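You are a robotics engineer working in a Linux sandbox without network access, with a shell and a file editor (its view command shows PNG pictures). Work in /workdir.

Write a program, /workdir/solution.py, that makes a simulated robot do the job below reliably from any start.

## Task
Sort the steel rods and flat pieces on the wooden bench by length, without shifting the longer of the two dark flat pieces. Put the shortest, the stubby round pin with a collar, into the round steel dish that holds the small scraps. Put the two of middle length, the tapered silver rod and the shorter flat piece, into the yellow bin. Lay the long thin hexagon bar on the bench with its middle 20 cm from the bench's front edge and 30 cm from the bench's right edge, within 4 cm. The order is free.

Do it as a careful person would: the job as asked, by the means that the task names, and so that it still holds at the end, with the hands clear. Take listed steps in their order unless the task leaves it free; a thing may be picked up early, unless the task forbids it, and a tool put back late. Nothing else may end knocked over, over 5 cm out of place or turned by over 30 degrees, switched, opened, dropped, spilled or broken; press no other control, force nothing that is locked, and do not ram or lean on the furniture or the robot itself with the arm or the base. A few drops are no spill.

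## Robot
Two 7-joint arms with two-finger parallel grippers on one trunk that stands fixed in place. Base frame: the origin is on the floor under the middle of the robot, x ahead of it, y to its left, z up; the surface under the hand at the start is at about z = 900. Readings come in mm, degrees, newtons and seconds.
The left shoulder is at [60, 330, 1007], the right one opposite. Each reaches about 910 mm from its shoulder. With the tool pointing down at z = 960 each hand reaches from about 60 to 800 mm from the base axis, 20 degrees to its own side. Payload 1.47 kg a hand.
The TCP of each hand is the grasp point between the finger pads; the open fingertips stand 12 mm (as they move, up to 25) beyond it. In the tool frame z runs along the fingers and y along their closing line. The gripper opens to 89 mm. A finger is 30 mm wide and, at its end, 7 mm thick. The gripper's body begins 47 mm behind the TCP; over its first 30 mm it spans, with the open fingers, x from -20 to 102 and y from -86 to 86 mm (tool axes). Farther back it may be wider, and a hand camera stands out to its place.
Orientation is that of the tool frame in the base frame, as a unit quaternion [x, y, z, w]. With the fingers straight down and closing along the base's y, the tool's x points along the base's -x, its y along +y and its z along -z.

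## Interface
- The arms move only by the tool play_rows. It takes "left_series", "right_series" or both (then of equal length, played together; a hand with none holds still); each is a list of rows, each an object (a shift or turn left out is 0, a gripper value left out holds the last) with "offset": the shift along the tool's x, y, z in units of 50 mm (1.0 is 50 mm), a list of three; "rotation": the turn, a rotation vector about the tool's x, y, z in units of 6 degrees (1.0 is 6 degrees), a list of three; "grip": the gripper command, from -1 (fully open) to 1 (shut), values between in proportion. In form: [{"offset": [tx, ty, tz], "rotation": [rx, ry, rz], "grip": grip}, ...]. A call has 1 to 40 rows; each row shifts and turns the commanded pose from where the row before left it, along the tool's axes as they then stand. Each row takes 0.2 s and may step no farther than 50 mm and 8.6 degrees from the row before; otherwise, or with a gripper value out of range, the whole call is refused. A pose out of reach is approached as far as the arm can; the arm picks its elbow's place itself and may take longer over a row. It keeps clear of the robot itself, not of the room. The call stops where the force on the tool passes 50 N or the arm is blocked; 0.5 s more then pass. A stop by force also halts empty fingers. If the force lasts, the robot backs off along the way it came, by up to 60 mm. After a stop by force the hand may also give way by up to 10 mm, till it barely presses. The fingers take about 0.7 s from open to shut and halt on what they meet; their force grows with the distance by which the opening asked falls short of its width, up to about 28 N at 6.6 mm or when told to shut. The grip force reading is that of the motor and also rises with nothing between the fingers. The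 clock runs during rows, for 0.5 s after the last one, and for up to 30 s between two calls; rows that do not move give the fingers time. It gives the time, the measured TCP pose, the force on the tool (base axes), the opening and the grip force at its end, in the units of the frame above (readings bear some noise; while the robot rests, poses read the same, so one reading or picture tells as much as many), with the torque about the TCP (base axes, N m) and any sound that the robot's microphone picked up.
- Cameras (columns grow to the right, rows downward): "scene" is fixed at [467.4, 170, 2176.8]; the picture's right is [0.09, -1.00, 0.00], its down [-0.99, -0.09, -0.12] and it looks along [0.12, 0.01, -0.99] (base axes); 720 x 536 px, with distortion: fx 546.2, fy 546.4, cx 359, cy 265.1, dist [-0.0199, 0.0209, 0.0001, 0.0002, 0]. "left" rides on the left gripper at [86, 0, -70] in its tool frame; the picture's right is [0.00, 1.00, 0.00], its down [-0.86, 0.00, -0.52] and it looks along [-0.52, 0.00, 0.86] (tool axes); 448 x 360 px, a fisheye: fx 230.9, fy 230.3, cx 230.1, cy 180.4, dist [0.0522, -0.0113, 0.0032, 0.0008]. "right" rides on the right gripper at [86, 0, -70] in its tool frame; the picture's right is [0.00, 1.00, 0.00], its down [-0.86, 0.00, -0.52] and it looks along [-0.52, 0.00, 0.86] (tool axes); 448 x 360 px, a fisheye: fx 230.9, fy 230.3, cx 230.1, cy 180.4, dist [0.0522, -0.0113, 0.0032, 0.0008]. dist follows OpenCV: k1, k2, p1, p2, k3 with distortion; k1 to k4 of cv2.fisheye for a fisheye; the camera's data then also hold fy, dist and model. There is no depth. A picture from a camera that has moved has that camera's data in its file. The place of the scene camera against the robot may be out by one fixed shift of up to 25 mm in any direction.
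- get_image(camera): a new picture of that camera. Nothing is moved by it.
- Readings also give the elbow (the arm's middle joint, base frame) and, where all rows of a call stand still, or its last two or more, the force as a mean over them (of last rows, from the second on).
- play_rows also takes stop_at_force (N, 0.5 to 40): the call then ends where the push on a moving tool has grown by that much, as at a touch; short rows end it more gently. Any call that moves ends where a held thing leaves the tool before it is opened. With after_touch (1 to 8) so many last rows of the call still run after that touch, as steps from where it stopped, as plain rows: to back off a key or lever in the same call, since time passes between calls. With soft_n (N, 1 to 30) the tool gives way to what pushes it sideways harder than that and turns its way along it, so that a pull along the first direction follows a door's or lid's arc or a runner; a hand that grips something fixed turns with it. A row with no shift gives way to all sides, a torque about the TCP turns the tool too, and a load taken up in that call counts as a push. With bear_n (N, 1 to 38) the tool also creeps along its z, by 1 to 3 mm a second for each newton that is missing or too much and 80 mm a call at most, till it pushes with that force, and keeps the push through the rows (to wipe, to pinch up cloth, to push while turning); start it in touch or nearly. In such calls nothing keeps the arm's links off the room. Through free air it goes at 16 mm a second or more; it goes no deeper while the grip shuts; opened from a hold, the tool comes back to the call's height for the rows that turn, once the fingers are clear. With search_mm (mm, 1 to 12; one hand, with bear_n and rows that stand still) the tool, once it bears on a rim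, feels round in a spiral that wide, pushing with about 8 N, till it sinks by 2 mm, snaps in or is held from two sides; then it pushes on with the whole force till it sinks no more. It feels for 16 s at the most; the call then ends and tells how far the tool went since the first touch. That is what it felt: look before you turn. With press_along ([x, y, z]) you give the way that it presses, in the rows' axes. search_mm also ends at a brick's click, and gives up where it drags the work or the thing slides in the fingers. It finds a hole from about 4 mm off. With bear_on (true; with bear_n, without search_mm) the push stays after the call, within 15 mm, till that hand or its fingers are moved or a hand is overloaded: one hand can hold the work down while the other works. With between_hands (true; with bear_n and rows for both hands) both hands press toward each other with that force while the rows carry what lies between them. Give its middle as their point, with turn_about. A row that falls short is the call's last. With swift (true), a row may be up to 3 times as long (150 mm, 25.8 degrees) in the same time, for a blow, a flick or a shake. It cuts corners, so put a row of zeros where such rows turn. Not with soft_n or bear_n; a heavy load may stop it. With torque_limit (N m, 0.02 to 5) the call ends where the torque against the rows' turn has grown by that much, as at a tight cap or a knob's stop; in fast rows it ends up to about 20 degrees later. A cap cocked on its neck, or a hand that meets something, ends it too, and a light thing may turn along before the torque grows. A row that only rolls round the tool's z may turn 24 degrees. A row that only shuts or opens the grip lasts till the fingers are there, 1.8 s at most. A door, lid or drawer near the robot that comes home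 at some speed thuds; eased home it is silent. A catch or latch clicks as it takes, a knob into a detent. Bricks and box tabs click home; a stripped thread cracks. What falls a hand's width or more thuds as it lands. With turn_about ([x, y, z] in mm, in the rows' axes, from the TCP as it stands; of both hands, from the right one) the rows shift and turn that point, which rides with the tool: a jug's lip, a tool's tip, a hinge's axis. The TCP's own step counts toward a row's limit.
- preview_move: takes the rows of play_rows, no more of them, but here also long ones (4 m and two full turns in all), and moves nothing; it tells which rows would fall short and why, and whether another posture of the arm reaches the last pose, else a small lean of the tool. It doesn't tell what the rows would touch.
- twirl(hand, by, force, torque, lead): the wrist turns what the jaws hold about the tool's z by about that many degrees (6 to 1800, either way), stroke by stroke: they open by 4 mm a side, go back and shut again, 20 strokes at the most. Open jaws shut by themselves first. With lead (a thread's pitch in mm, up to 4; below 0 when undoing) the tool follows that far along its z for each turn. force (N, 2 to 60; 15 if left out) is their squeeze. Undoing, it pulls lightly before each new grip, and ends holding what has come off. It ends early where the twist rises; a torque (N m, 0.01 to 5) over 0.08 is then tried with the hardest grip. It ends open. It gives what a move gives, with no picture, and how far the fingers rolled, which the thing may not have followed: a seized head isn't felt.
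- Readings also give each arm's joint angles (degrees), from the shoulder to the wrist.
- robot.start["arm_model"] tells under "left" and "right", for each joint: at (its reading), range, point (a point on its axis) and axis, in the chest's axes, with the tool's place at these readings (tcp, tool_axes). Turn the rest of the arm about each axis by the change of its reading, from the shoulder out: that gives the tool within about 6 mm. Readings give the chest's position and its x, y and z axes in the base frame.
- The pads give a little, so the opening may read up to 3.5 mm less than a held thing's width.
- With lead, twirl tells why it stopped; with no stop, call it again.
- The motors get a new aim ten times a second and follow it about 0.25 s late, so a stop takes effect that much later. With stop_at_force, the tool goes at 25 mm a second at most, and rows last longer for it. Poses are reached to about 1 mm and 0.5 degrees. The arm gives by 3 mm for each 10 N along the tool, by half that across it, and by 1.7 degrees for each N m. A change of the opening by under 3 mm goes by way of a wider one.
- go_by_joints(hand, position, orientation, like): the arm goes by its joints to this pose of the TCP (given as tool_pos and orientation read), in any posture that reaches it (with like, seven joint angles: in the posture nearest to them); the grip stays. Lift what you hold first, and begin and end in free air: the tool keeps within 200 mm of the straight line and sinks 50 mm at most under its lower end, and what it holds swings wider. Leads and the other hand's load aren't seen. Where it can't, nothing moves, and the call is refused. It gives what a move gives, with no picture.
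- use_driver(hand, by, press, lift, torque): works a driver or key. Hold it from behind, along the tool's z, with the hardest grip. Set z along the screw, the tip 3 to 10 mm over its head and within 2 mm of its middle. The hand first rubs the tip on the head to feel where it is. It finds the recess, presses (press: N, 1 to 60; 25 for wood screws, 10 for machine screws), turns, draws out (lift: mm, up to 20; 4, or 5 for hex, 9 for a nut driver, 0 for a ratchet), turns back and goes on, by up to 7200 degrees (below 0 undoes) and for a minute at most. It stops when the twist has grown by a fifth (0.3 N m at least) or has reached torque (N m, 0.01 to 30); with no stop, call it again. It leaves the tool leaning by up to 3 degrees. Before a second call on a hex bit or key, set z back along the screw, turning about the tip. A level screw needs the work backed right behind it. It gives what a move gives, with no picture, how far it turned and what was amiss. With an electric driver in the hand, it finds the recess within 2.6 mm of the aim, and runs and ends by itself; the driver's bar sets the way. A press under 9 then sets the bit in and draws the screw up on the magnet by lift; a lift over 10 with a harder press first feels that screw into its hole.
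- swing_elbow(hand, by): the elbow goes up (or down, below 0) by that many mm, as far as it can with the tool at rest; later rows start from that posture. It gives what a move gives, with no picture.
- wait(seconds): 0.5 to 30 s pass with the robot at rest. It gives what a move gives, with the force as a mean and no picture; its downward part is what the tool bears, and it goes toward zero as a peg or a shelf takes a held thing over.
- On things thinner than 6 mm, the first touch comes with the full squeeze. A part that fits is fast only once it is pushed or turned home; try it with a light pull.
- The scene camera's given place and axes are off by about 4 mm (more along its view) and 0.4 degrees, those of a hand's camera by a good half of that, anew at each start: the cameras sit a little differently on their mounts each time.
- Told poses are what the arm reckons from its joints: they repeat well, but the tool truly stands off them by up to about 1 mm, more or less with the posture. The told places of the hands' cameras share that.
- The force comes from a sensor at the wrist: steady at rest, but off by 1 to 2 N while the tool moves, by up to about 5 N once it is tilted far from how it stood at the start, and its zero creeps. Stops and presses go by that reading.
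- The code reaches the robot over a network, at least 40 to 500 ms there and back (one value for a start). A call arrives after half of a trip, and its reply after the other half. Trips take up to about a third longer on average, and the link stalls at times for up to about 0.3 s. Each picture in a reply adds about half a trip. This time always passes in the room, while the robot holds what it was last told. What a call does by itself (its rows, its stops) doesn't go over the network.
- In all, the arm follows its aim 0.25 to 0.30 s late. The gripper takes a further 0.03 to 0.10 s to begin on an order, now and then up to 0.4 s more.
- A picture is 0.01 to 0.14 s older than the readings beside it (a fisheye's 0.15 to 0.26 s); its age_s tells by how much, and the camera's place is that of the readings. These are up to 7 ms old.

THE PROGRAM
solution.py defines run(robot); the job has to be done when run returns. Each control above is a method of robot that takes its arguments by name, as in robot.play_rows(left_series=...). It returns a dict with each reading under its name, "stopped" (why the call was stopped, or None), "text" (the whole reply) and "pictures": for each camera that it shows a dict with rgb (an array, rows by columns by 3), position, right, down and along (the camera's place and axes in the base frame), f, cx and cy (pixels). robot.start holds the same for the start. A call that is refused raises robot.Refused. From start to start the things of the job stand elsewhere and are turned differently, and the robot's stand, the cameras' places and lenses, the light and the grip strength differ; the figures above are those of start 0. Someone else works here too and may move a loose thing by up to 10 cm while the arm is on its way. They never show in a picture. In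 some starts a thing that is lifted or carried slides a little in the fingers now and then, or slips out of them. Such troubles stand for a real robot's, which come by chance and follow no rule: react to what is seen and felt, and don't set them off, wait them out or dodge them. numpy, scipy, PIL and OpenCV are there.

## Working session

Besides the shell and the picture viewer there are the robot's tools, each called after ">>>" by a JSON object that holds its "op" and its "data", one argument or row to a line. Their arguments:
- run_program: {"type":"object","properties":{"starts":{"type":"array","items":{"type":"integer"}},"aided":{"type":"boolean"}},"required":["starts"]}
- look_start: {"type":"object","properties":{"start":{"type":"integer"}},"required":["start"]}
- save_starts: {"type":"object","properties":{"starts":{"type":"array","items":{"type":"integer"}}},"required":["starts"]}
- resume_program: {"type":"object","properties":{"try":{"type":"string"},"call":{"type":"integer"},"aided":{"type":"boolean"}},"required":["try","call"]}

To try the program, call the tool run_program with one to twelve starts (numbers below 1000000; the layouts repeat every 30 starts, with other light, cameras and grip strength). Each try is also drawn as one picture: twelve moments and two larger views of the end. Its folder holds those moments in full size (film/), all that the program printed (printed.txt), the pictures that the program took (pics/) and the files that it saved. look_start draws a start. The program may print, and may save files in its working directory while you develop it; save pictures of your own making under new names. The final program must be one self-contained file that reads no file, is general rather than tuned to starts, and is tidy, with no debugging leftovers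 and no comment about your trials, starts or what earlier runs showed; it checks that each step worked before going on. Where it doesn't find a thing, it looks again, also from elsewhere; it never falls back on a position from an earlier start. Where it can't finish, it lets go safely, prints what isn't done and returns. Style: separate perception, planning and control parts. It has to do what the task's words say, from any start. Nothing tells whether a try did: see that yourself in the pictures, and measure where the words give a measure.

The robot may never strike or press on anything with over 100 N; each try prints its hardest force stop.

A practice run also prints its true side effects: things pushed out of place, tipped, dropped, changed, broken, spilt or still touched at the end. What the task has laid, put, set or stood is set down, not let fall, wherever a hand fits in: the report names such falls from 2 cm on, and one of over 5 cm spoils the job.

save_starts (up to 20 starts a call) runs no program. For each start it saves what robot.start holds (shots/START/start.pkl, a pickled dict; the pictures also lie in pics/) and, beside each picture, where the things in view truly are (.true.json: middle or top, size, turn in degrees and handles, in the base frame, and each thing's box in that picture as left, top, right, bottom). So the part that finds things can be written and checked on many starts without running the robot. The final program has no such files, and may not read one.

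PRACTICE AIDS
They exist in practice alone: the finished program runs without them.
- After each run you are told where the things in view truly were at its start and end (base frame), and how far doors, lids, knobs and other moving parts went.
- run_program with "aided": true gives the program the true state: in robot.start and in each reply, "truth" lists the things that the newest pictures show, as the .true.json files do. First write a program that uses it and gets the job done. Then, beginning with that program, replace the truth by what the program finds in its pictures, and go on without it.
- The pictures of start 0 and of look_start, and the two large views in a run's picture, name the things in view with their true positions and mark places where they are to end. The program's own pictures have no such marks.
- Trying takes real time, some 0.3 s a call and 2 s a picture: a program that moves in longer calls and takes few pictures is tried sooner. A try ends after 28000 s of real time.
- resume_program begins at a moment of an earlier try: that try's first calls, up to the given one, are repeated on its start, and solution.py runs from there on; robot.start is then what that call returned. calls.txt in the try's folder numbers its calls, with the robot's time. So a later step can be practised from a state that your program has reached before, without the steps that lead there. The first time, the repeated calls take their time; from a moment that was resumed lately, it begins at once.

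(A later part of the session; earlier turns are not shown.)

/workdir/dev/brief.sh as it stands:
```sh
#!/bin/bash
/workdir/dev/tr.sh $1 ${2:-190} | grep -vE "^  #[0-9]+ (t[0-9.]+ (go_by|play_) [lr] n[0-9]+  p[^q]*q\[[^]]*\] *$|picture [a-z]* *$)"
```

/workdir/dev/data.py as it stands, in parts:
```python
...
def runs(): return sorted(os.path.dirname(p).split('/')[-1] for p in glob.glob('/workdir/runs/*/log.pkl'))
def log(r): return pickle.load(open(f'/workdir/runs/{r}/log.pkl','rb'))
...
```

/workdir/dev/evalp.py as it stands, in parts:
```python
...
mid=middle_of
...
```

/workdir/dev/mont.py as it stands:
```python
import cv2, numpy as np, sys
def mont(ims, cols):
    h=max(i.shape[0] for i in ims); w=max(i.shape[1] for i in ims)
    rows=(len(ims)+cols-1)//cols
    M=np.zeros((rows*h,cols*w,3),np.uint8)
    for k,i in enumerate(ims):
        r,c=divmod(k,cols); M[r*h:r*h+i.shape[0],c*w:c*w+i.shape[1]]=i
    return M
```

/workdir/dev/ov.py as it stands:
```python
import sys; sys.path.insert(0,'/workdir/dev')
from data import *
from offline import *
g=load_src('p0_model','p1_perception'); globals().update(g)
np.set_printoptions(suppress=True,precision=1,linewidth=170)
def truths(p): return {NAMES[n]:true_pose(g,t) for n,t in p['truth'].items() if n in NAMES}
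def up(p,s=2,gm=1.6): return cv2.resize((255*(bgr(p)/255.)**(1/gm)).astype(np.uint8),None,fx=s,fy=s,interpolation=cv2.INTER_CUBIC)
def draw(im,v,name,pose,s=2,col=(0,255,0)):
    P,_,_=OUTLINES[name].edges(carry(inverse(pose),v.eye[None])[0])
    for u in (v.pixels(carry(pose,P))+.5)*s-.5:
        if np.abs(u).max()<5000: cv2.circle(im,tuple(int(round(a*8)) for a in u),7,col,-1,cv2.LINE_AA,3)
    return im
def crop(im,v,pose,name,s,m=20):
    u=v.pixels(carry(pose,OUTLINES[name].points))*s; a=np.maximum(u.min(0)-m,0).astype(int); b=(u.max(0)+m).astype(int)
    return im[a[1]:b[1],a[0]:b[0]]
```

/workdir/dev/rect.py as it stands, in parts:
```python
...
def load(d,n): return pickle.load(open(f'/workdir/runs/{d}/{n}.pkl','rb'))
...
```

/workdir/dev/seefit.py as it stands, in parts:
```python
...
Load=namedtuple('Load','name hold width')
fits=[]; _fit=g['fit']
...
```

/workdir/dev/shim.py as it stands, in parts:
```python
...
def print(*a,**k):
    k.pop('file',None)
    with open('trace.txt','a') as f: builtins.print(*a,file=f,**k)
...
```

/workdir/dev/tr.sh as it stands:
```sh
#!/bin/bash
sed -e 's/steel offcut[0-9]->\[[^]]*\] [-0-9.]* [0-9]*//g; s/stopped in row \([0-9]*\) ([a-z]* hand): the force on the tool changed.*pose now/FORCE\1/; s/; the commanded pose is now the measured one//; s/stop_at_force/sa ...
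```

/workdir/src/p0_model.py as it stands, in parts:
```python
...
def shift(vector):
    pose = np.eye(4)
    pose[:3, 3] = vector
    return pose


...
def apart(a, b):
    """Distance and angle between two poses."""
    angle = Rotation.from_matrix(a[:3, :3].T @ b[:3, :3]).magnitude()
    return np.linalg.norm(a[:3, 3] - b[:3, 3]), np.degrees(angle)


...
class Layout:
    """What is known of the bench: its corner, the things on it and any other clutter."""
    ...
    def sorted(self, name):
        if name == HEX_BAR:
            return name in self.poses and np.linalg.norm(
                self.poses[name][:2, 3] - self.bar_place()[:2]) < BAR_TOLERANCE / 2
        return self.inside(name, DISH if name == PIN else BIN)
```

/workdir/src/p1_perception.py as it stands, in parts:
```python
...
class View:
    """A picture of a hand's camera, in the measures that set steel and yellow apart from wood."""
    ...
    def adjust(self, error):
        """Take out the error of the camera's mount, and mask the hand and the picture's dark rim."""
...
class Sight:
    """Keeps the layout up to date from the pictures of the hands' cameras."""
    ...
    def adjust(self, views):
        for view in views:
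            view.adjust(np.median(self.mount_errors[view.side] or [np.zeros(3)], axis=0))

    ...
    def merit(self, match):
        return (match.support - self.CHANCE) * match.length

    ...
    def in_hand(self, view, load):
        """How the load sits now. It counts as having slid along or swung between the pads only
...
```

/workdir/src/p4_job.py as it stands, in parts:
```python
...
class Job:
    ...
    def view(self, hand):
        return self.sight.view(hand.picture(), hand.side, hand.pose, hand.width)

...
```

```bash
cd /workdir; for s in 57 87; do dev/brief.sh 024_start$s 230 | sed -n '/PLAN collared/,/Looking/p' | grep -v wait; echo; done
```

```text
PLAN collared pin left final 10.81 tilt 50
    [19] confirm 0.2s True collare [648. 103. 955.] 171/0 s0.74 err[1.2 1.4 0.2]
  #133 t256.3 play_ l n17 {'saf': 4.0} p[642.1, 99.2, 943.4] w58.0 F[-0.1, -1.8, 0.3] q[ 36  22  -3 104 -63  51 108] 
    [20] confirm 0.2s True collare [647. 103. 957.] 171/0 s0.78 err[-0.5  0.8  2.8]
  #136 t260.1 play_ l n6  p[642.3, 99.5, 982.9] w23.9 F[0.1, -1.8, -4.2] q[ 36  19  -2 103 -60  54 103]  locating pin->[647, 103, 994] 73.0 0
    [21] in_hand 0.4s [-28.1  -0.   33.4] was [-28.1  -0.   33.4] collare [649. 104. 994.] 25/0 s0.87 err[1.5 0.7 0.9]
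    weight 4.70 lever [6.4 4.3] expected [6.2 4.2]
  #138 t262.9 play_ l n5  p[711.4, 69.2, 978.7] w23.9 F[0.3, -1.2, -4.2] q[ 28  26   0  93 -54  37  81]  locating pin->[718, 71, 989] 55.0 5
  #139 t264.6 play_ l n5  p[781.3, 59.9, 1000.3] w23.9 F[0.8, -0.2, -4.3] q[ 18  34   4  84 -51  21  60]  locating pin->[787, 59, 1011] 37.0 0
    [22] in_hand 0.4s [-28.1  -0.   33.4] was [-28.1  -0.   33.4] collare [ 789.   60. 1012.] 8/0 s0.74 err[1.8 0.6 1.3]
    [23] in_place 0.0s True scrap d [902.  58. 921.] 0/0 s0.64 err[1.2 1.1 0. ]
  #142 t271.9 play_ l n23 {'saf': 4.0} p[885.3, 58.2, 975.7] w23.6 F[0.4, -0.3, -4.1] q[ 16  64  10  38 -40  33  40]  locating pin->[891, 57, 986] 37.0 0
  #143 t274.5 play_ l n27 {'saf': 2.5} p[885.9, 58.4, 966.3] w23.6 F[0.6, 0, -2.3] q[ 16  65  10  39 -40  32  40] FORCE9 li locating pin->[891, 57, 977] 37.0 0
    touch 9.4
  #145 t277.2 play_ l n4  p[885.8, 57.7, 974.3] w23.6 F[0.7, 0.1, -4.3] q[ 18  61   3  47 -44  24  56]  locating pin->[890, 58, 985] 42.0 8
  #146 t279.4 play_ l n26 {'saf': 2.5} p[886, 58.1, 968.4] w23.6 F[0.8, -0.3, -2.9] q[ 18  61   3  47 -44  23  57] FORCE7 li locating pin->[890, 59, 979] 42.0 8
    touch 9.5
  #149 t283.5 play_ l n6 {'saf': 4.0} p[878.5, 66.6, 968.6] w23.6 F[0.6, -0.3, -4.1] q[ 18  57   1  54 -45  20  60]  locating pin->[883, 67, 980] 42.0 8
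  #150 t284.8 play_ l n3  p[885.8, 57.8, 984.2] w23.6 F[0.8, -0.3, -4.6] q[ 18  60   3  47 -43  24  56]  locating pin->[890, 59, 995] 42.0 8
  #151 t287.1 play_ l n7  p[886.1, 60, 973.9] w23.6 F[0.3, -0.1, -4.1] q[ 17  61   4  48 -46  23  43]  locating pin->[890, 57, 985] 33.0 8
  #152 t289.4 play_ l n26 {'saf': 2.5} p[886.3, 59.7, 968.2] w23.6 F[0.4, -0.1, -1.5] q[ 17  61   4  48 -46  23  43] FORCE8 li locating pin->[890, 57, 979] 33.0 8
    touch 9.4
  #155 t293.5 play_ l n6 {'saf': 4.0} p[877.9, 51.4, 969.6] w23.6 F[0.5, -0.2, -3.9] q[ 18  59   3  51 -47  22  46]  locating pin->[882, 49, 981] 33.0 8
  #156 t294.9 play_ l n3  p[885.8, 59.8, 984.8] w23.6 F[0.7, -0.3, -4.1] q[ 17  60   5  47 -45  24  42]  locating pin->[890, 57, 996] 33.0 8
  #157 t296.4 play_ l n4  p[885.1, 58.7, 972.2] w23.6 F[0.6, -0.1, -4] q[ 17  64   9  39 -38  32  40]  locating pin->[891, 58, 983] 37.0 0
  #158 t298.7 play_ l n26 {'saf': 2.5} p[885.4, 58.1, 966.5] w23.6 F[0.4, -0.1, -1.5] q[ 17  65   9  39 -38  32  40] FORCE8 li locating pin->[891, 57, 977] 37.0 0
    touch 9.6
  #160 t301.5 play_ l n4  p[886.1, 58, 974.9] w23.6 F[0.3, -0.4, -3.9] q[ 18  61   2  47 -42  23  56]  locating pin->[890, 59, 986] 42.0 8
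  #161 t303.5 play_ l n26 {'saf': 2.5} p[886.1, 57.8, 968.5] w23.6 F[0.2, -0.4, -3.3] q[ 19  61   2  47 -42  23  56] FORCE6 li locating pin->[891, 58, 979] 42.0 8
    touch 9.6
  #164 t307.6 play_ l n6 {'saf': 4.0} p[878.5, 65.8, 969] w23.6 F[0.7, -0.6, -4] q[ 18  57   0  54 -44  20  59]  locating pin->[883, 66, 980] 42.0 8
  #165 t309.0 play_ l n3  p[885, 58.2, 984.9] w23.6 F[0.8, -0.3, -4.2] q[ 18  60   2  48 -42  24  56]  locating pin->[890, 59, 996] 42.0 8
  #166 t311.1 play_ l n7  p[885.7, 59.5, 973.8] w23.6 F[0.6, -0.2, -4.3] q[ 18  60   3  48 -45  23  43]  locating pin->[890, 57, 985] 33.0 8
  #167 t313.4 play_ l n26 {'saf': 2.5} p[885.9, 59.9, 968.3] w23.6 F[0.3, 0, -2.2] q[ 18  61   3  48 -45  22  43] FORCE8 li locating pin->[890, 57, 979] 33.0 8
    touch 9.4
  #170 t317.6 play_ l n6 {'saf': 4.0} p[877.7, 52.4, 969] w23.6 F[0, -0.1, -3.7] q[ 19  59   1  51 -46  21  46]  locating pin->[882, 50, 980] 33.0 8
  #171 t318.9 play_ l n3  p[885.3, 60.1, 984.5] w23.6 F[0.5, -0.4, -4.2] q[ 18  60   4  48 -44  24  42]  locating pin->[890, 57, 996] 33.0 8
  #172 t320.5 play_ l n4  p[885.4, 58.1, 972.6] w23.6 F[0.4, -0.3, -3.9] q[ 17  64   8  40 -38  32  40]  locating pin->[891, 57, 983] 37.0 0
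  #173 t322.8 play_ l n26 {'saf': 2.5} p[885.8, 58.4, 966.5] w23.6 F[0.5, -0.2, -2] q[ 17  64   8  40 -38  31  40] FORCE8 li locating pin->[892, 57, 977] 37.0 0
    touch 9.4
  #175 t325.1 play_ l n1  p[886.5, 58.5, 973] w27.2 F[2.2, -0.6, 3.8] q[ 17  64   7  40 -38  31  40]  locating pin->[932, 56, 967] 47.0 47
  #176 t327.0 play_ l n1  p[886.4, 58.8, 973.2] w58.3 F[0.5, -0.6, 0.3] q[ 17  64   7  40 -38  31  40]  locating pin->[941, 52, 947] 73.0 77
    [24] confirm 0.2s False collare [893.  58. 978.] 159/0 s0.16 err[-48.3   6.5  31.1]
Looking again: the collared pin is not seen as it was set down.

PLAN collared pin left final 9.83 tilt 45
    [27] confirm 0.2s True collare [646. 101. 955.] -78/0 s0.76 err[-1.4 -0.9  0.1]
  #228 t411.2 play_ l n17 {'saf': 4.0} p[637.3, 95.5, 943.1] w58.4 F[-0.7, -1.4, 0] q[ 35  21  -2 104 -56  50 103] 
    [28] confirm 0.2s True collare [645. 101. 956.] -78/0 s0.82 err[-2.1 -1.5  1.3]
  #231 t414.6 play_ l n6  p[637.6, 95.5, 982.9] w24.0 F[-0.2, -1.3, -4.7] q[ 35  18  -2 102 -54  54  98]  locating pin->[647, 102, 995] 73.0 0
    [29] in_hand 1.0s [-23.3  -0.   37.5] was [-23.3  -0.   37.5] collare [646. 101. 994.] 137/0 s0.85 err[-1.1 -0.9 -0.1]
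    weight 4.90 lever [ 8.2 10.2] expected [8.3 5.6]
  #233 t418.3 play_ l n7  p[695.6, 69.3, 986.2] w24.0 F[-0.7, -1.4, -4.1] q[ 24  24   4  94 -39  39  64]  locating pin->[708, 72, 997] 51.0 8
  #234 t420.3 play_ l n6  p[777.2, 79, 1034.4] w24.0 F[-0.2, -1.3, -3.7] q[ 10  30  12  84 -31  23  32]  locating pin->[788, 77, 1046] 29.0 0
  #236 t422.4 play_ l n2  p[777.3, 78.2, 999.5] w24.0 F[0, -1.3, -3.7] q[ 21  32  -2  88 -21  17  28]  locating pin->[789, 76, 1012] 29.0 0
    [30] in_hand 0.4s [-23.3  -0.   37.5] was [-23.3  -0.   37.5] collare [ 787.   76. 1011.] -177/0 s0.77 err[-1.9  0.5 -0.5]
    [31] in_place 0.0s True scrap d [900.  56. 921.] 0/0 s0.71 err[-0.9 -0.6  0. ]
  #239 t429.0 play_ l n23 {'saf': 4.0} p[881, 59.6, 975] w24.0 F[-0.3, -1.5, -3.4] q[ 18  64   3  37 -15  35  18]  locating pin->[892, 58, 987] 29.0 0
  #240 t431.6 play_ l n27 {'saf': 2.5} p[881.1, 59.8, 964.9] w24.0 F[-0.2, -1.4, -2.2] q[ 18  64   3  39 -15  33  18] FORCE10 l locating pin->[893, 58, 977] 29.0 0
    touch 7.9
  #242 t434.4 play_ l n5  p[882.2, 58.1, 974.5] w24.0 F[-0.5, -1.5, -3.9] q[ 19  60  -1  48 -16  23  28]  locating pin->[893, 58, 987] 34.0 8
  #243 t436.9 play_ l n26 {'saf': 2.5} p[881.7, 58.6, 966.3] w24.0 F[-0.5, -1.3, -1.6] q[ 19  60  -1  50 -16  21  29] FORCE9 li locating pin->[892, 59, 979] 34.0 8
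    touch 7.7
  #246 t441.4 play_ l n6 {'saf': 4.0} p[875.7, 67.7, 967.4] w24.0 F[-0.4, -1.4, -3.7] q[ 19  56  -2  55 -16  19  29]  locating pin->[887, 68, 980] 34.0 8
  #247 t442.6 play_ l n3  p[881.4, 58.3, 982.3] w24.0 F[-0.6, -1.6, -4.2] q[ 19  59  -1  48 -16  23  28]  locating pin->[892, 59, 995] 34.0 8
  #248 t444.7 play_ l n7  p[882.5, 60.8, 974.2] w24.0 F[-0.6, -1.8, -4.2] q[ 18  59   1  49 -19  23  15]  locating pin->[893, 57, 987] 24.0 8
  #249 t447.2 play_ l n26 {'saf': 2.5} p[883, 60.2, 965.8] w24.0 F[0, -1.6, -2.3] q[ 18  60   1  49 -19  22  15] FORCE10 l locating pin->[893, 56, 979] 24.0 7
    touch 7.2
  #252 t451.7 play_ l n6 {'saf': 4.0} p[873.6, 54.3, 966.3] w24.0 F[-0.7, -1.2, -3.3] q[ 19  57  -1  54 -20  20  17]  locating pin->[884, 50, 979] 24.0 8
  #253 t452.9 play_ l n3  p[882.1, 60.4, 981] w24.0 F[-0.2, -1.6, -4.3] q[ 18  59   1  48 -19  23  14]  locating pin->[893, 56, 994] 24.0 7
  #254 t454.5 play_ l n4  p[880.7, 59.8, 972.4] w24.0 F[-0.4, -1.6, -3.9] q[ 18  64   2  38 -15  34  17]  locating pin->[893, 58, 984] 29.0 1
  #255 t456.8 play_ l n26 {'saf': 2.5} p[881.2, 60.3, 964.8] w24.0 F[-0.2, -1.5, -2.1] q[ 18  64   2  39 -15  33  18] FORCE8 li locating pin->[893, 58, 977] 29.0 1
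    touch 7.9
  #257 t459.5 play_ l n5  p[881.4, 58.4, 974.8] w24.0 F[-0.6, -1.5, -4.1] q[ 20  59  -2  50 -15  22  29]  locating pin->[892, 59, 988] 35.0 8
  #258 t461.9 play_ l n26 {'saf': 2.5} p[882, 57.8, 966.1] w24.0 F[-0.7, -1.4, -2.2] q[ 20  60  -2  50 -15  21  29] FORCE9 li locating pin->[893, 58, 979] 35.0 8
    touch 7.5
  #261 t466.5 play_ l n6 {'saf': 4.0} p[875.6, 67.6, 967.4] w24.0 F[-0.5, -1.2, -3.5] q[ 19  56  -2  56 -16  18  30]  locating pin->[887, 68, 980] 35.0 8
  #262 t467.7 play_ l n3  p[881, 58.1, 983.5] w24.0 F[-0.5, -1.6, -4.4] q[ 20  59  -2  49 -15  23  29]  locating pin->[892, 59, 996] 35.0 8
  #263 t469.9 play_ l n7  p[881.7, 62.6, 974.6] w24.0 F[-0.4, -1.5, -4.4] q[ 18  59   1  50 -19  22  14]  locating pin->[892, 58, 988] 24.0 8
  #264 t472.2 play_ l n26 {'saf': 2.5} p[882.2, 61.6, 966.1] w24.0 F[-0.9, -1.6, -2.7] q[ 18  60   0  50 -19  21  15] FORCE9 li locating pin->[892, 57, 979] 24.0 8
    touch 7.5
  #267 t476.7 play_ l n6 {'saf': 4.0} p[872.8, 55.7, 966.2] w24.0 F[-0.6, -1.4, -3.4] q[ 19  57  -1  55 -20  19  17]  locating pin->[883, 51, 979] 24.0 8
  #268 t477.9 play_ l n3  p[882.1, 60.7, 982.2] w24.0 F[-0.5, -1.7, -4] q[ 18  59   1  49 -18  23  14]  locating pin->[892, 57, 995] 24.0 8
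  #269 t479.4 play_ l n4  p[881, 58.6, 972] w24.0 F[-0.2, -1.5, -3.6] q[ 18  64   2  38 -14  34  17]  locating pin->[893, 56, 984] 29.0 1
  #270 t481.6 play_ l n26 {'saf': 2.5} p[881.7, 59, 964.9] w24.0 F[-0.6, -1.5, -1.8] q[ 18  64   2  39 -14  33  17] FORCE8 li locating pin->[893, 57, 977] 29.0 1
    touch 7.9
  #272 t483.7 play_ l n1  p[881.5, 59, 966.3] w27.6 F[-0.9, -1.3, 2.2] q[ 18  64   2  39 -14  33  17]  locating pin->[916, 51, 973] 32.0 25
  #273 t484.9 play_ l n1  p[881.4, 59.2, 965] w57.6 F[-0.7, -1.5, 0.4] q[ 18  64   2  39 -14  33  17]  locating pin->[906, 57, 973] 29.0 15
    [32] confirm 0.2s False collare [891.  57. 976.] -163/0 s0.34 err[-14.5   0.2   4. ]
Looking again: the collared pin is not seen as it was set down.
```

View /workdir/runs/024_start83/film.png

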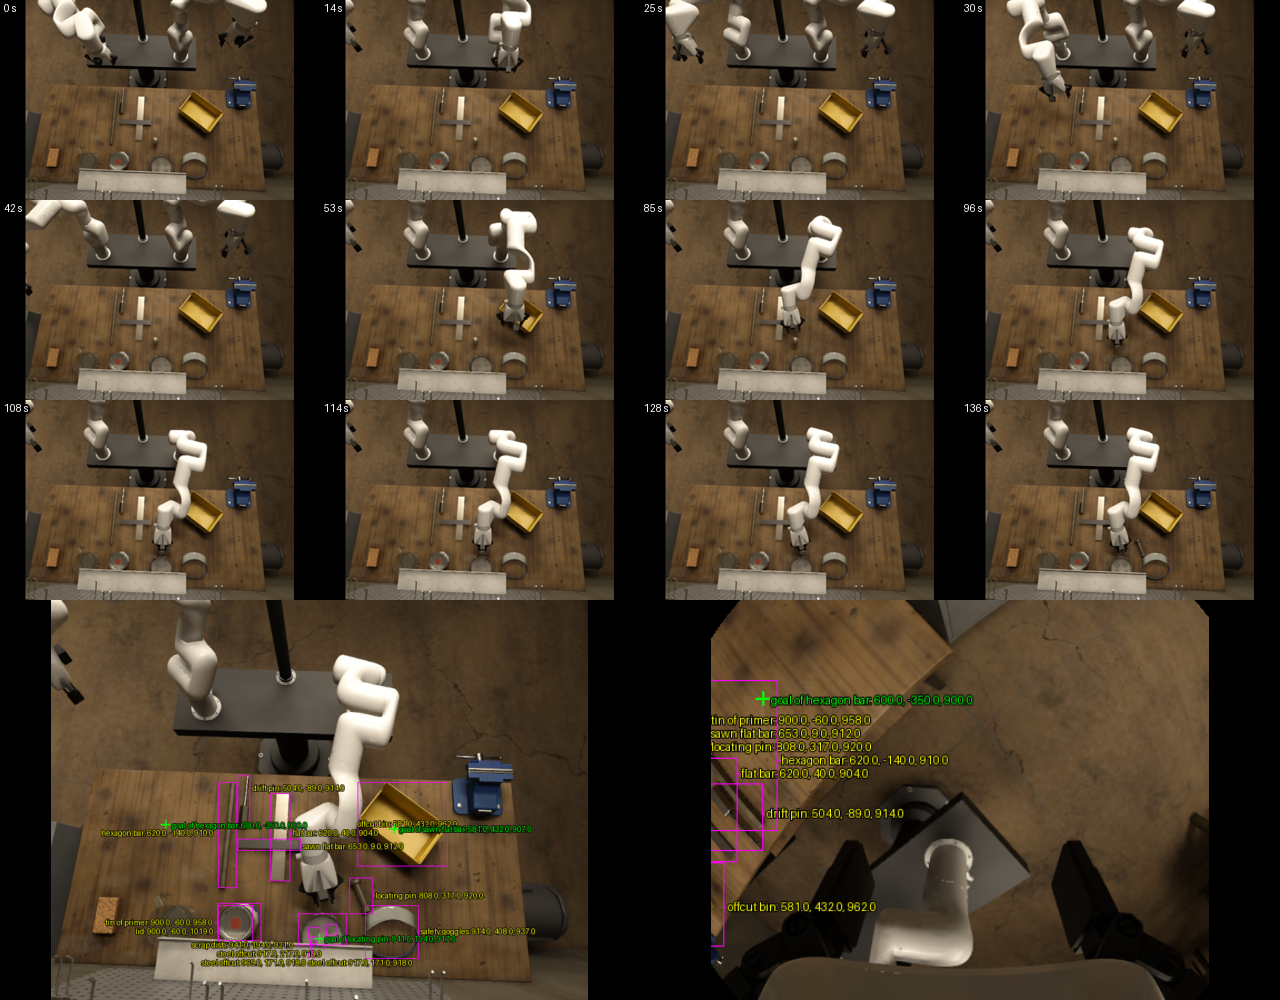

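```bash
cd /workdir; OMP_NUM_THREADS=1 python dev/seefit.py 024_start83 4 PIN; cp v/fit.png v/fit_a.png;  OMP_NUM_THREADS=1 python dev/seefit.py 024_start83 5 PIN; python - <<'E'
import cv2,numpy as np
cv2.imwrite('/workdir/v/m.png',np.vstack([cv2.imread('/workdir/v/fit_a.png'),cv2.imread('/workdir/v/fit.png')]))
E
```

```text
in_hand [('locating pin', [769.0, 152.0, 960.0], 92.0, 20)]
[769.4 152.8 960.3] 12 up 0.94 sup 0.63 len 264 True
[768.6 152.6 963.9] 12 up 0.95 sup 0.53 len 277 True
[768.8 152.6 965.2] 12 up 0.96 sup 0.51 len 276 True
[767.2 152.4 961.5] 11 up 0.92 sup 0.50 len 269 True
[768.2 152.5 966.4] 12 up 0.96 sup 0.49 len 282 True
[765.2 151.9 964.8] 12 up 0.91 sup 0.46 len 287 True
[771.7 153.4 971.6] 14 up 0.99 sup 0.42 len 260 True
[770.8 152.8 984.5] 15 up 1.00 sup 0.42 len 301 True
[ 757.5  150.3 1002.4] -169 up 0.91 sup 0.18 len 125 True
in_hand [('locating pin', [819.0, 198.0, 977.0], 81.0, 20)]
[818.6 198.3 980.9] 1 up 0.95 sup 0.58 len 267 True
[ 832.3  197.2 1023.2] -1 up 0.91 sup 0.47 len 588 True
[816.6 198.3 979.3] 0 up 0.92 sup 0.52 len 287 True
[815.9 198.1 981.3] 0 up 0.92 sup 0.50 len 289 True
[819.  197.8 983.4] 0 up 0.97 sup 0.49 len 280 True
[818.4 197.8 986.6] 0 up 0.97 sup 0.50 len 268 True
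[814.6 197.9 983.8] 1 up 0.91 sup 0.49 len 287 True
[817.1 197.6 993. ] 0 up 0.98 sup 0.47 len 272 True
[ 807.2  197.5 1020.2] 179 up 0.91 sup 0.21 len 114 True
```

View /workdir/v/m.png

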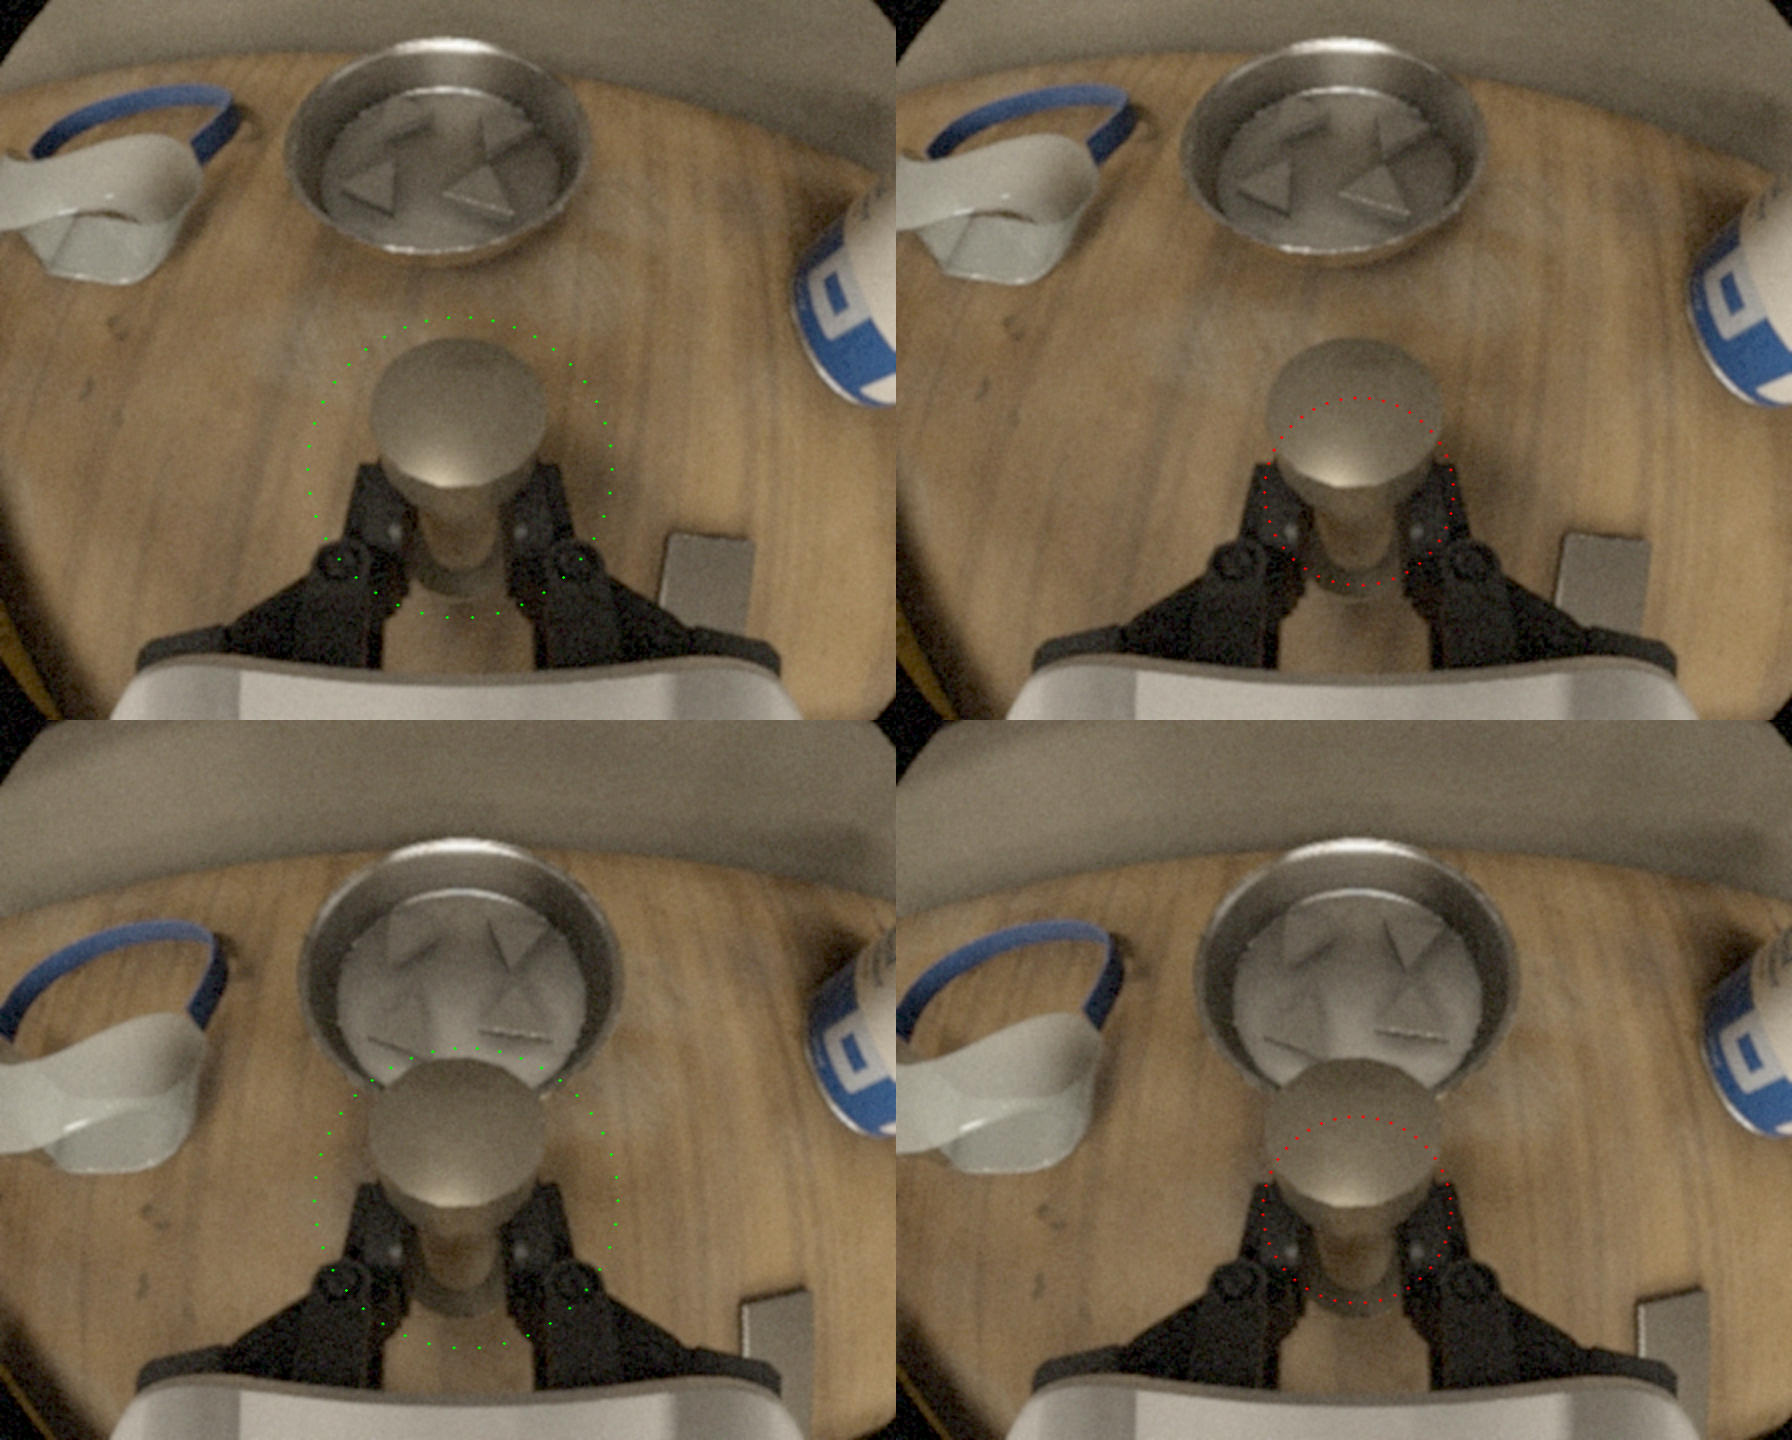

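```bash
cd /workdir; cat dev/data.py; cat > dev/handall.py <<'E'
import sys,pickle; sys.path.insert(0,'/workdir/dev')
from evalp import *
out=[]
for r in runs()[int(sys.argv[1])::2]:
    lg=log(r); mount=None; planned=None
    for i,e in enumerate(lg):
        L=Layout(); S=Sight(L)
        if 'mount' in e: mount=e['mount']
        elif e['what']=='survey' and mount is None:
            for a in e['views']: S.view(*a)
            mount=S.mount_errors
        if e['what']!='in_hand' or mount is None: continue
        ld=Load(*e['args'][0]); n=ld.name; a=e['views'][0]; T=truths(a[0]); prev=lg[i-1]
        if planned is None or planned.name!=n or (prev['what'] in('confirm','refresh') and n in (prev['args'][0] if prev['what']=='refresh' else [prev['args'][0]])): planned=ld
        if n not in T: continue
        v=View(*a); S.mount_errors=mount; S.adjust([v]); ld=planned
        pads=shift((0,0,12.0 if n==PIN else ld.hold[2,3]))
        same=fit(OUTLINES[n],v.tool@ld.hold,v.tool@pads,(2,1,2,1,1,1),[v],reaches=(14,6,4))
        fits.clear(); S.in_hand(v,ld)
        tilt=[t['tilt'] for k,t in a[0]['truth'].items() if NAMES.get(k)==n][0]; tl=lambda p:np.degrees(np.arccos(min(1,p[2,2])))
        P=a[2]@ld.hold
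        row=lambda m:(m.support,m.length,*apart(m.pose,P),np.linalg.norm(mid(n,m.pose)-mid(n,P)),np.linalg.norm(mid(n,m.pose)-mid(n,T[n])),abs(tilt-tl(m.pose)))
        out.append(dict(run=r,i=i,name=n,width=ld.width,up=tl(P),chg=(np.linalg.norm(mid(n,P)-mid(n,T[n])),abs(tilt-tl(P))),same=row(same),all=np.array([row(m) for o,m in fits])))
pickle.dump(out,open(f'/tmp/hand{sys.argv[1]}.pkl','wb'))
E
export OMP_NUM_THREADS=1; python dev/handall.py 0 & python dev/handall.py 1; wait; python - <<'E'
import pickle,numpy as np
np.set_printoptions(suppress=True,precision=2,linewidth=200)
D=pickle.load(open('/tmp/hand0.pkl','rb'))+pickle.load(open('/tmp/hand1.pkl','rb'))
from collections import Counter; print(Counter(d['name'] for d in D))
for n in sorted({d['name'] for d in D}):
  print(n)
  for d in D:
    if d['name']!=n: continue
    A=d['all']; merit=(A[:,0]-.4)*A[:,1]; b=A[merit.argmax()]; big=d['chg'][0]>5 or d['chg'][1]>5
    if big or b[0]-d['same'][0]>.15 or d['same'][0]<.45: print('  ',d['run'],d['i'],'w',d['width'],'up %.0f'%d['up'],'chg %.0f %.0f'%d['chg'],'same %.2f %.0f'%d['same'][:2],'best %.2f %.0f d%.0f a%.0f m%.0f err %.0f %.0f'%tuple(b),'TRUE' if big else '')
E
```

```text
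import sys,glob,pickle,os; sys.path.insert(0,'/workdir/dev')
import numpy as np, cv2
from mont import mont
def runs(): return sorted(os.path.dirname(p).split('/')[-1] for p in glob.glob('/workdir/runs/*/log.pkl'))
def log(r): return pickle.load(open(f'/workdir/runs/{r}/log.pkl','rb'))
def bgr(p): return np.ascontiguousarray(p['rgb'][...,::-1])
Counter({'tapered rod': 124, 'collared pin': 109, 'shorter flat piece': 103, 'hexagon bar': 80})
collared pin
   008_start9 4 w 25.0 up 0 chg 30 13 same 0.30 336 best 0.73 260 d34 a14 m32 err 2 1 TRUE
   008_start9 6 w 25.0 up 0 chg 37 21 same 0.23 352 best 0.68 273 d39 a20 m38 err 1 0 TRUE
   013_start19 4 w 25.0 up 0 chg 23 0 same 0.16 371 best 0.78 259 d22 a6 m20 err 6 6 TRUE
   013_start19 48 w 25.0 up 92 chg 4 9 same 0.39 305 best 0.76 350 d3 a10 m6 err 3 1 TRUE
   013_start19 52 w 25.0 up 99 chg 1 7 same 0.67 338 best 0.76 318 d10 a7 m4 err 4 1 TRUE
   007_start5 4 w 25.0 up 0 chg 31 5 same 0.26 282 best 0.88 244 d31 a13 m28 err 8 8 TRUE
   008_start8 4 w 25.0 up 0 chg 26 0 same 0.10 368 best 0.80 219 d23 a4 m22 err 5 4 TRUE
   008_start8 6 w 25.0 up 0 chg 25 0 same 0.12 353 best 0.49 609 d18 a27 m14 err 34 27 TRUE
   014_start27 66 w 25.0 up 0 chg 15 13 same 0.36 275 best 0.69 249 d21 a13 m16 err 1 0 TRUE
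   014_start27 67 w 25.0 up 0 chg 16 13 same 0.34 271 best 0.74 251 d20 a13 m15 err 1 1 TRUE
   024_start83 4 w 25.0 up 0 chg 35 20 same 0.20 329 best 0.63 264 d36 a20 m34 err 1 0 TRUE
   024_start83 5 w 25.0 up 0 chg 35 20 same 0.30 321 best 0.58 267 d32 a18 m30 err 4 2 TRUE
   024_start83 7 w 25.0 up 0 chg 34 20 same 0.28 324 best 0.59 275 d32 a17 m30 err 4 3 TRUE
   024_start83 9 w 25.0 up 0 chg 34 20 same 0.31 325 best 0.57 278 d32 a17 m31 err 3 2 TRUE
   024_start83 11 w 25.0 up 0 chg 35 21 same 0.33 321 best 0.60 279 d36 a24 m31 err 4 3 TRUE
hexagon bar
   008_start11 27 w 22.0 up 0 chg 6 1 same 0.72 664 best 0.74 662 d17 a0 m17 err 16 1 TRUE
shorter flat piece
   007_start4 16 w 30.0 up 20 chg 0 0 same 0.75 523 best 0.91 498 d6 a8 m6 err 5 8 
   008_start9 14 w 30.0 up 20 chg 5 2 same 0.80 609 best 0.90 603 d7 a5 m7 err 2 3 TRUE
   013_start19 18 w 30.0 up 20 chg 8 2 same 0.64 576 best 0.69 507 d19 a1 m19 err 16 1 TRUE
   014_start10 11 w 30.0 up 20 chg 11 6 same 0.51 554 best 0.91 571 d11 a8 m11 err 2 2 TRUE
   014_start10 13 w 30.0 up 12 chg 13 7 same 0.49 549 best 0.93 560 d13 a8 m13 err 3 1 TRUE
   014_start25 14 w 30.0 up 20 chg 3 1 same 0.76 570 best 0.92 534 d6 a1 m6 err 3 0 
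   015_start30 18 w 30.0 up 20 chg 6 1 same 0.91 613 best 0.93 612 d3 a2 m3 err 3 1 TRUE
   017_start40 20 w 10.0 up 58 chg 6 63 same 0.76 460 best 0.81 452 d4 a0 m4 err 4 63 TRUE
   017_start40 24 w 30.0 up 0 chg 4 180 same 0.93 558 best 0.93 558 d1 a0 m1 err 5 179 TRUE
   020_start8 10 w 30.0 up 0 chg 2 180 same 0.96 568 best 0.96 568 d2 a1 m2 err 2 179 TRUE
   020_start8 11 w 30.0 up 20 chg 2 139 same 0.83 591 best 0.88 566 d11 a7 m11 err 11 132 TRUE
   008_start1 13 w 30.0 up 20 chg 5 1 same 0.68 617 best 0.85 607 d12 a6 m12 err 7 5 
   008_start11 13 w 30.0 up 20 chg 6 2 same 0.76 620 best 0.76 620 d3 a0 m3 err 5 2 TRUE
   008_start13 13 w 30.0 up 20 chg 7 2 same 0.78 601 best 0.79 627 d10 a6 m10 err 4 4 TRUE
   008_start8 13 w 30.0 up 20 chg 5 2 same 0.77 620 best 0.88 597 d10 a7 m10 err 5 5 TRUE
tapered rod
   007_start2 20 w 32.0 up 0 chg 2 0 same 0.34 676 best 0.55 713 d21 a8 m21 err 22 8 
   008_start10 12 w 32.0 up 0 chg 1 0 same 0.47 663 best 0.64 646 d11 a8 m11 err 10 8 
   008_start10 16 w 32.0 up 0 chg 2 7 same 0.51 644 best 0.54 640 d6 a1 m6 err 4 6 TRUE
   008_start10 18 w 32.0 up 0 chg 3 7 same 0.50 644 best 0.53 637 d6 a1 m6 err 4 6 TRUE
   008_start10 20 w 32.0 up 0 chg 19 31 same 0.35 585 best 0.39 640 d24 a0 m24 err 29 31 TRUE
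   008_start10 22 w 32.0 up 0 chg 20 31 same 0.36 583 best 0.42 656 d26 a0 m26 err 33 31 TRUE
   008_start10 28 w 32.0 up 0 chg 1 60 same 0.48 656 best 0.49 707 d20 a8 m20 err 19 52 TRUE
   008_start10 30 w 32.0 up 0 chg 1 60 same 0.55 666 best 0.64 661 d14 a8 m14 err 14 52 TRUE
   008_start10 32 w 32.0 up 0 chg 1 60 same 0.56 662 best 0.63 659 d13 a8 m13 err 12 52 TRUE
   008_start10 34 w 32.0 up 0 chg 1 60 same 0.54 668 best 0.63 657 d13 a8 m13 err 12 52 TRUE
   008_start10 36 w 32.0 up 0 chg 2 64 same 0.51 648 best 0.55 699 d20 a8 m20 err 19 56 TRUE
   008_start10 42 w 32.0 up 0 chg 1 60 same 0.56 630 best 0.60 637 d4 a1 m4 err 4 59 TRUE
   008_start10 44 w 32.0 up 0 chg 1 60 same 0.56 658 best 0.63 657 d13 a8 m13 err 13 52 TRUE
   008_start10 46 w 32.0 up 0 chg 1 60 same 0.55 648 best 0.63 654 d14 a8 m14 err 13 52 TRUE
   008_start10 48 w 32.0 up 0 chg 1 60 same 0.55 657 best 0.58 664 d13 a8 m13 err 13 52 TRUE
   008_start10 53 w 32.0 up 0 chg 1 120 same 0.55 630 best 0.56 628 d2 a1 m2 err 2 120 TRUE
   008_start10 55 w 32.0 up 0 chg 3 117 same 0.52 666 best 0.59 671 d14 a8 m14 err 12 109 TRUE
   008_start10 57 w 32.0 up 0 chg 2 117 same 0.53 663 best 0.55 648 d14 a8 m14 err 12 109 TRUE
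   008_start10 59 w 32.0 up 0 chg 4 113 same 0.46 662 best 0.50 688 d17 a8 m17 err 16 105 TRUE
   008_start14 21 w 32.0 up 0 chg 1 0 same 0.42 629 best 0.54 616 d11 a8 m11 err 11 8 
   014_start10 19 w 32.0 up 0 chg 3 2 same 0.50 618 best 0.67 670 d14 a9 m14 err 13 7 
   015_start30 26 w 32.0 up 0 chg 1 60 same 0.66 632 best 0.71 652 d8 a1 m8 err 8 59 TRUE
   015_start30 27 w 32.0 up 0 chg 1 60 same 0.60 618 best 0.66 717 d27 a9 m27 err 27 51 TRUE
   015_start34 20 w 32.0 up 0 chg 2 0 same 0.42 610 best 0.50 630 d11 a1 m11 err 13 1 
   015_start34 24 w 32.0 up 0 chg 1 120 same 0.42 630 best 0.52 651 d11 a8 m11 err 12 112 TRUE
   015_start34 25 w 32.0 up 0 chg 1 120 same 0.57 624 best 0.59 614 d12 a8 m12 err 12 112 TRUE
   017_start40 14 w 32.0 up 0 chg 12 29 same 0.35 574 best 0.42 591 d18 a8 m18 err 22 21 TRUE
   018_start12 18 w 32.0 up 0 chg 3 60 same 0.54 639 best 0.54 639 d3 a1 m3 err 5 59 TRUE
   018_start4 8 w 32.0 up 0 chg 3 0 same 0.41 627 best 0.45 686 d25 a1 m25 err 22 0 
   024_start87 10 w 32.0 up 0 chg 5 17 same 0.32 592 best 0.37 631 d24 a8 m24 err 23 9 TRUE
   024_start87 11 w 32.0 up 0 chg 5 18 same 0.45 591 best 0.51 609 d9 a8 m9 err 5 10 TRUE
   024_start87 19 w 32.0 up 0 chg 4 0 same 0.43 677 best 0.69 674 d13 a8 m13 err 12 8 
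   007_start3 29 w 32.0 up 0 chg 1 120 same 0.73 596 best 0.73 596 d4 a1 m4 err 3 119 TRUE
   007_start3 31 w 32.0 up 0 chg 2 120 same 0.64 574 best 0.66 623 d9 a1 m9 err 9 119 TRUE
   008_start1 20 w 32.0 up 0 chg 3 4 same 0.51 629 best 0.69 647 d13 a8 m13 err 10 4 
   013_start23 18 w 32.0 up 0 chg 1 0 same 0.38 609 best 0.41 619 d7 a1 m7 err 8 0 
   013_start23 19 w 32.0 up 0 chg 1 0 same 0.41 621 best 0.43 622 d7 a1 m7 err 7 1 
   013_start26 16 w 32.0 up 0 chg 3 0 same 0.37 632 best 0.57 627 d12 a8 m12 err 14 8 
   013_start26 17 w 32.0 up 1 chg 3 0 same 0.38 637 best 0.59 643 d8 a8 m8 err 8 6 
   013_start26 28 w 32.0 up 1 chg 3 1 same 0.41 632 best 0.51 669 d13 a9 m13 err 11 8 
   013_start26 33 w 32.0 up 0 chg 3 0 same 0.37 635 best 0.56 637 d12 a8 m12 err 15 8 
   014_start27 10 w 32.0 up 0 chg 2 0 same 0.43 627 best 0.44 597 d11 a8 m11 err 12 8 
   018_start2 8 w 32.0 up 0 chg 2 0 same 0.43 650 best 0.50 640 d9 a1 m9 err 8 1 
```

```bash
cd /workdir; python - <<'E'
import pickle,numpy as np
D=pickle.load(open('/tmp/hand0.pkl','rb'))+pickle.load(open('/tmp/hand1.pkl','rb'))
for n in ('collared pin','shorter flat piece','tapered rod','hexagon bar'):
 for kd,ka,th in ((0.02,0.04,.2),(0.03,0.06,.2),(.05,.05,.2),(.16,.08,.28),(.04,.08,.28)):
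  out=[]; fg=0
  for d in D:
    if d['name']!=n: continue
    A=d['all'][:-1]; sc=(A[:,0]-.4)*A[:,1]**.5-kd*A[:,2]-ka*A[:,3]; b=A[sc.argmax()]; big=d['chg'][0]>5 or 5<d['chg'][1]<50
    gain=b[0]-d['same'][0]; ch=gain>th and sc.max()>0
    if not big: fg=max(fg,gain)
    if (big and n[0]=='c') or ch: out.append(f"{'C' if ch else 'miss'}{'' if big else '!FALSE'}({b[5]:.0f},{b[6]:.0f},s{sc.max():.1f},g{gain:.2f})")
  print(n[:7],kd,ka,'false gain %.2f'%fg,*out)
E
```

```text
collare 0.02 0.04 false gain 0.12 C(2,1,s4.0,g0.42) C(1,0,s3.1,g0.45) C(3,0,s5.6,g0.63) C(3,1,s6.4,g0.38) miss(4,1,s6.0,g0.09) C(8,8,s6.4,g0.62) C(3,0,s5.3,g0.70) C(2,0,s2.8,g0.50) C(1,0,s3.6,g0.32) C(1,1,s4.5,g0.40) C(1,0,s2.2,g0.43) C(4,2,s1.6,g0.28) C(4,3,s1.8,g0.30) C(7,5,s1.7,g0.26) C(4,3,s1.7,g0.27)
collare 0.03 0.06 false gain 0.12 C(6,6,s3.4,g0.41) C(1,0,s2.3,g0.45) C(3,0,s5.4,g0.63) C(3,1,s6.1,g0.38) miss(4,1,s5.7,g0.09) C(8,8,s5.8,g0.62) C(3,0,s5.1,g0.70) C(2,0,s2.5,g0.50) C(1,0,s3.1,g0.32) C(5,6,s4.1,g0.40) C(1,0,s1.5,g0.43) C(4,2,s0.9,g0.28) C(4,3,s1.1,g0.30) C(7,5,s1.1,g0.26) C(4,3,s0.8,g0.27)
collare 0.05 0.05 false gain 0.12 C(6,6,s2.9,g0.41) C(1,0,s1.7,g0.45) C(3,0,s5.1,g0.63) C(3,1,s6.2,g0.38) miss(4,1,s5.6,g0.09) C(8,8,s5.3,g0.62) C(3,0,s4.6,g0.70) C(2,0,s2.1,g0.50) C(1,0,s2.8,g0.32) C(5,6,s3.8,g0.40) C(1,0,s0.9,g0.43) C(4,2,s0.4,g0.28) C(4,3,s0.7,g0.30) C(7,5,s0.7,g0.26) C(9,5,s0.4,g0.22)
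collare 0.16 0.08 false gain 0.12 miss(6,6,s-0.8,g0.41) miss(42,20,s-2.6,g0.08) C(3,0,s2.9,g0.63) C(3,1,s5.5,g0.38) miss(2,7,s5.0,g0.01) C(2,3,s2.0,g0.61) C(3,0,s2.1,g0.70) miss(2,0,s-0.4,g0.50) miss(7,11,s1.1,g0.25) C(8,11,s2.1,g0.32) miss(25,19,s-1.3,g0.22) miss(33,19,s-1.8,g0.01) miss(20,15,s-2.0,g0.15) miss(24,19,s-1.2,g0.11) miss(27,20,s-1.6,g0.05)
collare 0.04 0.08 false gain 0.12 C(6,6,s3.0,g0.41) C(1,0,s1.5,g0.45) C(3,0,s5.2,g0.63) C(3,1,s5.9,g0.38) miss(4,1,s5.5,g0.09) C(2,3,s5.5,g0.61) C(3,0,s4.9,g0.70) C(2,0,s2.3,g0.50) C(5,6,s2.7,g0.31) C(5,6,s3.8,g0.40) C(1,0,s0.7,g0.43) miss(4,2,s0.2,g0.28) C(4,3,s0.5,g0.30) miss(7,5,s0.5,g0.26) miss(9,5,s0.2,g0.22)
shorter 0.02 0.04 false gain 0.17 C(2,2,s11.7,g0.41) C(3,1,s12.0,g0.44)
shorter 0.03 0.06 false gain 0.17 C(2,2,s11.5,g0.41) C(3,1,s11.7,g0.44)
shorter 0.05 0.05 false gain 0.17 C(2,2,s11.3,g0.41) C(3,1,s11.5,g0.44)
shorter 0.16 0.08 false gain 0.17 C(2,2,s9.9,g0.41) C(3,1,s9.8,g0.44)
shorter 0.04 0.08 false gain 0.17 C(2,2,s11.2,g0.41) C(3,1,s11.4,g0.44)
tapered 0.02 0.04 false gain 0.26 C!FALSE(22,8,s3.2,g0.21) C!FALSE(12,8,s7.0,g0.26) C!FALSE(8,6,s4.2,g0.20)
tapered 0.03 0.06 false gain 0.26 C!FALSE(22,8,s2.9,g0.21) C!FALSE(12,8,s6.7,g0.26) C!FALSE(8,6,s4.0,g0.20)
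tapered 0.05 0.05 false gain 0.26 C!FALSE(22,8,s2.5,g0.21) C!FALSE(12,8,s6.6,g0.26) C!FALSE(8,6,s3.9,g0.20)
tapered 0.16 0.08 false gain 0.26
tapered 0.04 0.08 false gain 0.26
hexagon 0.02 0.04 false gain 0.03
hexagon 0.03 0.06 false gain 0.02
hexagon 0.05 0.05 false gain 0.02
hexagon 0.16 0.08 false gain 0.02
hexagon 0.04 0.08 false gain 0.02
```

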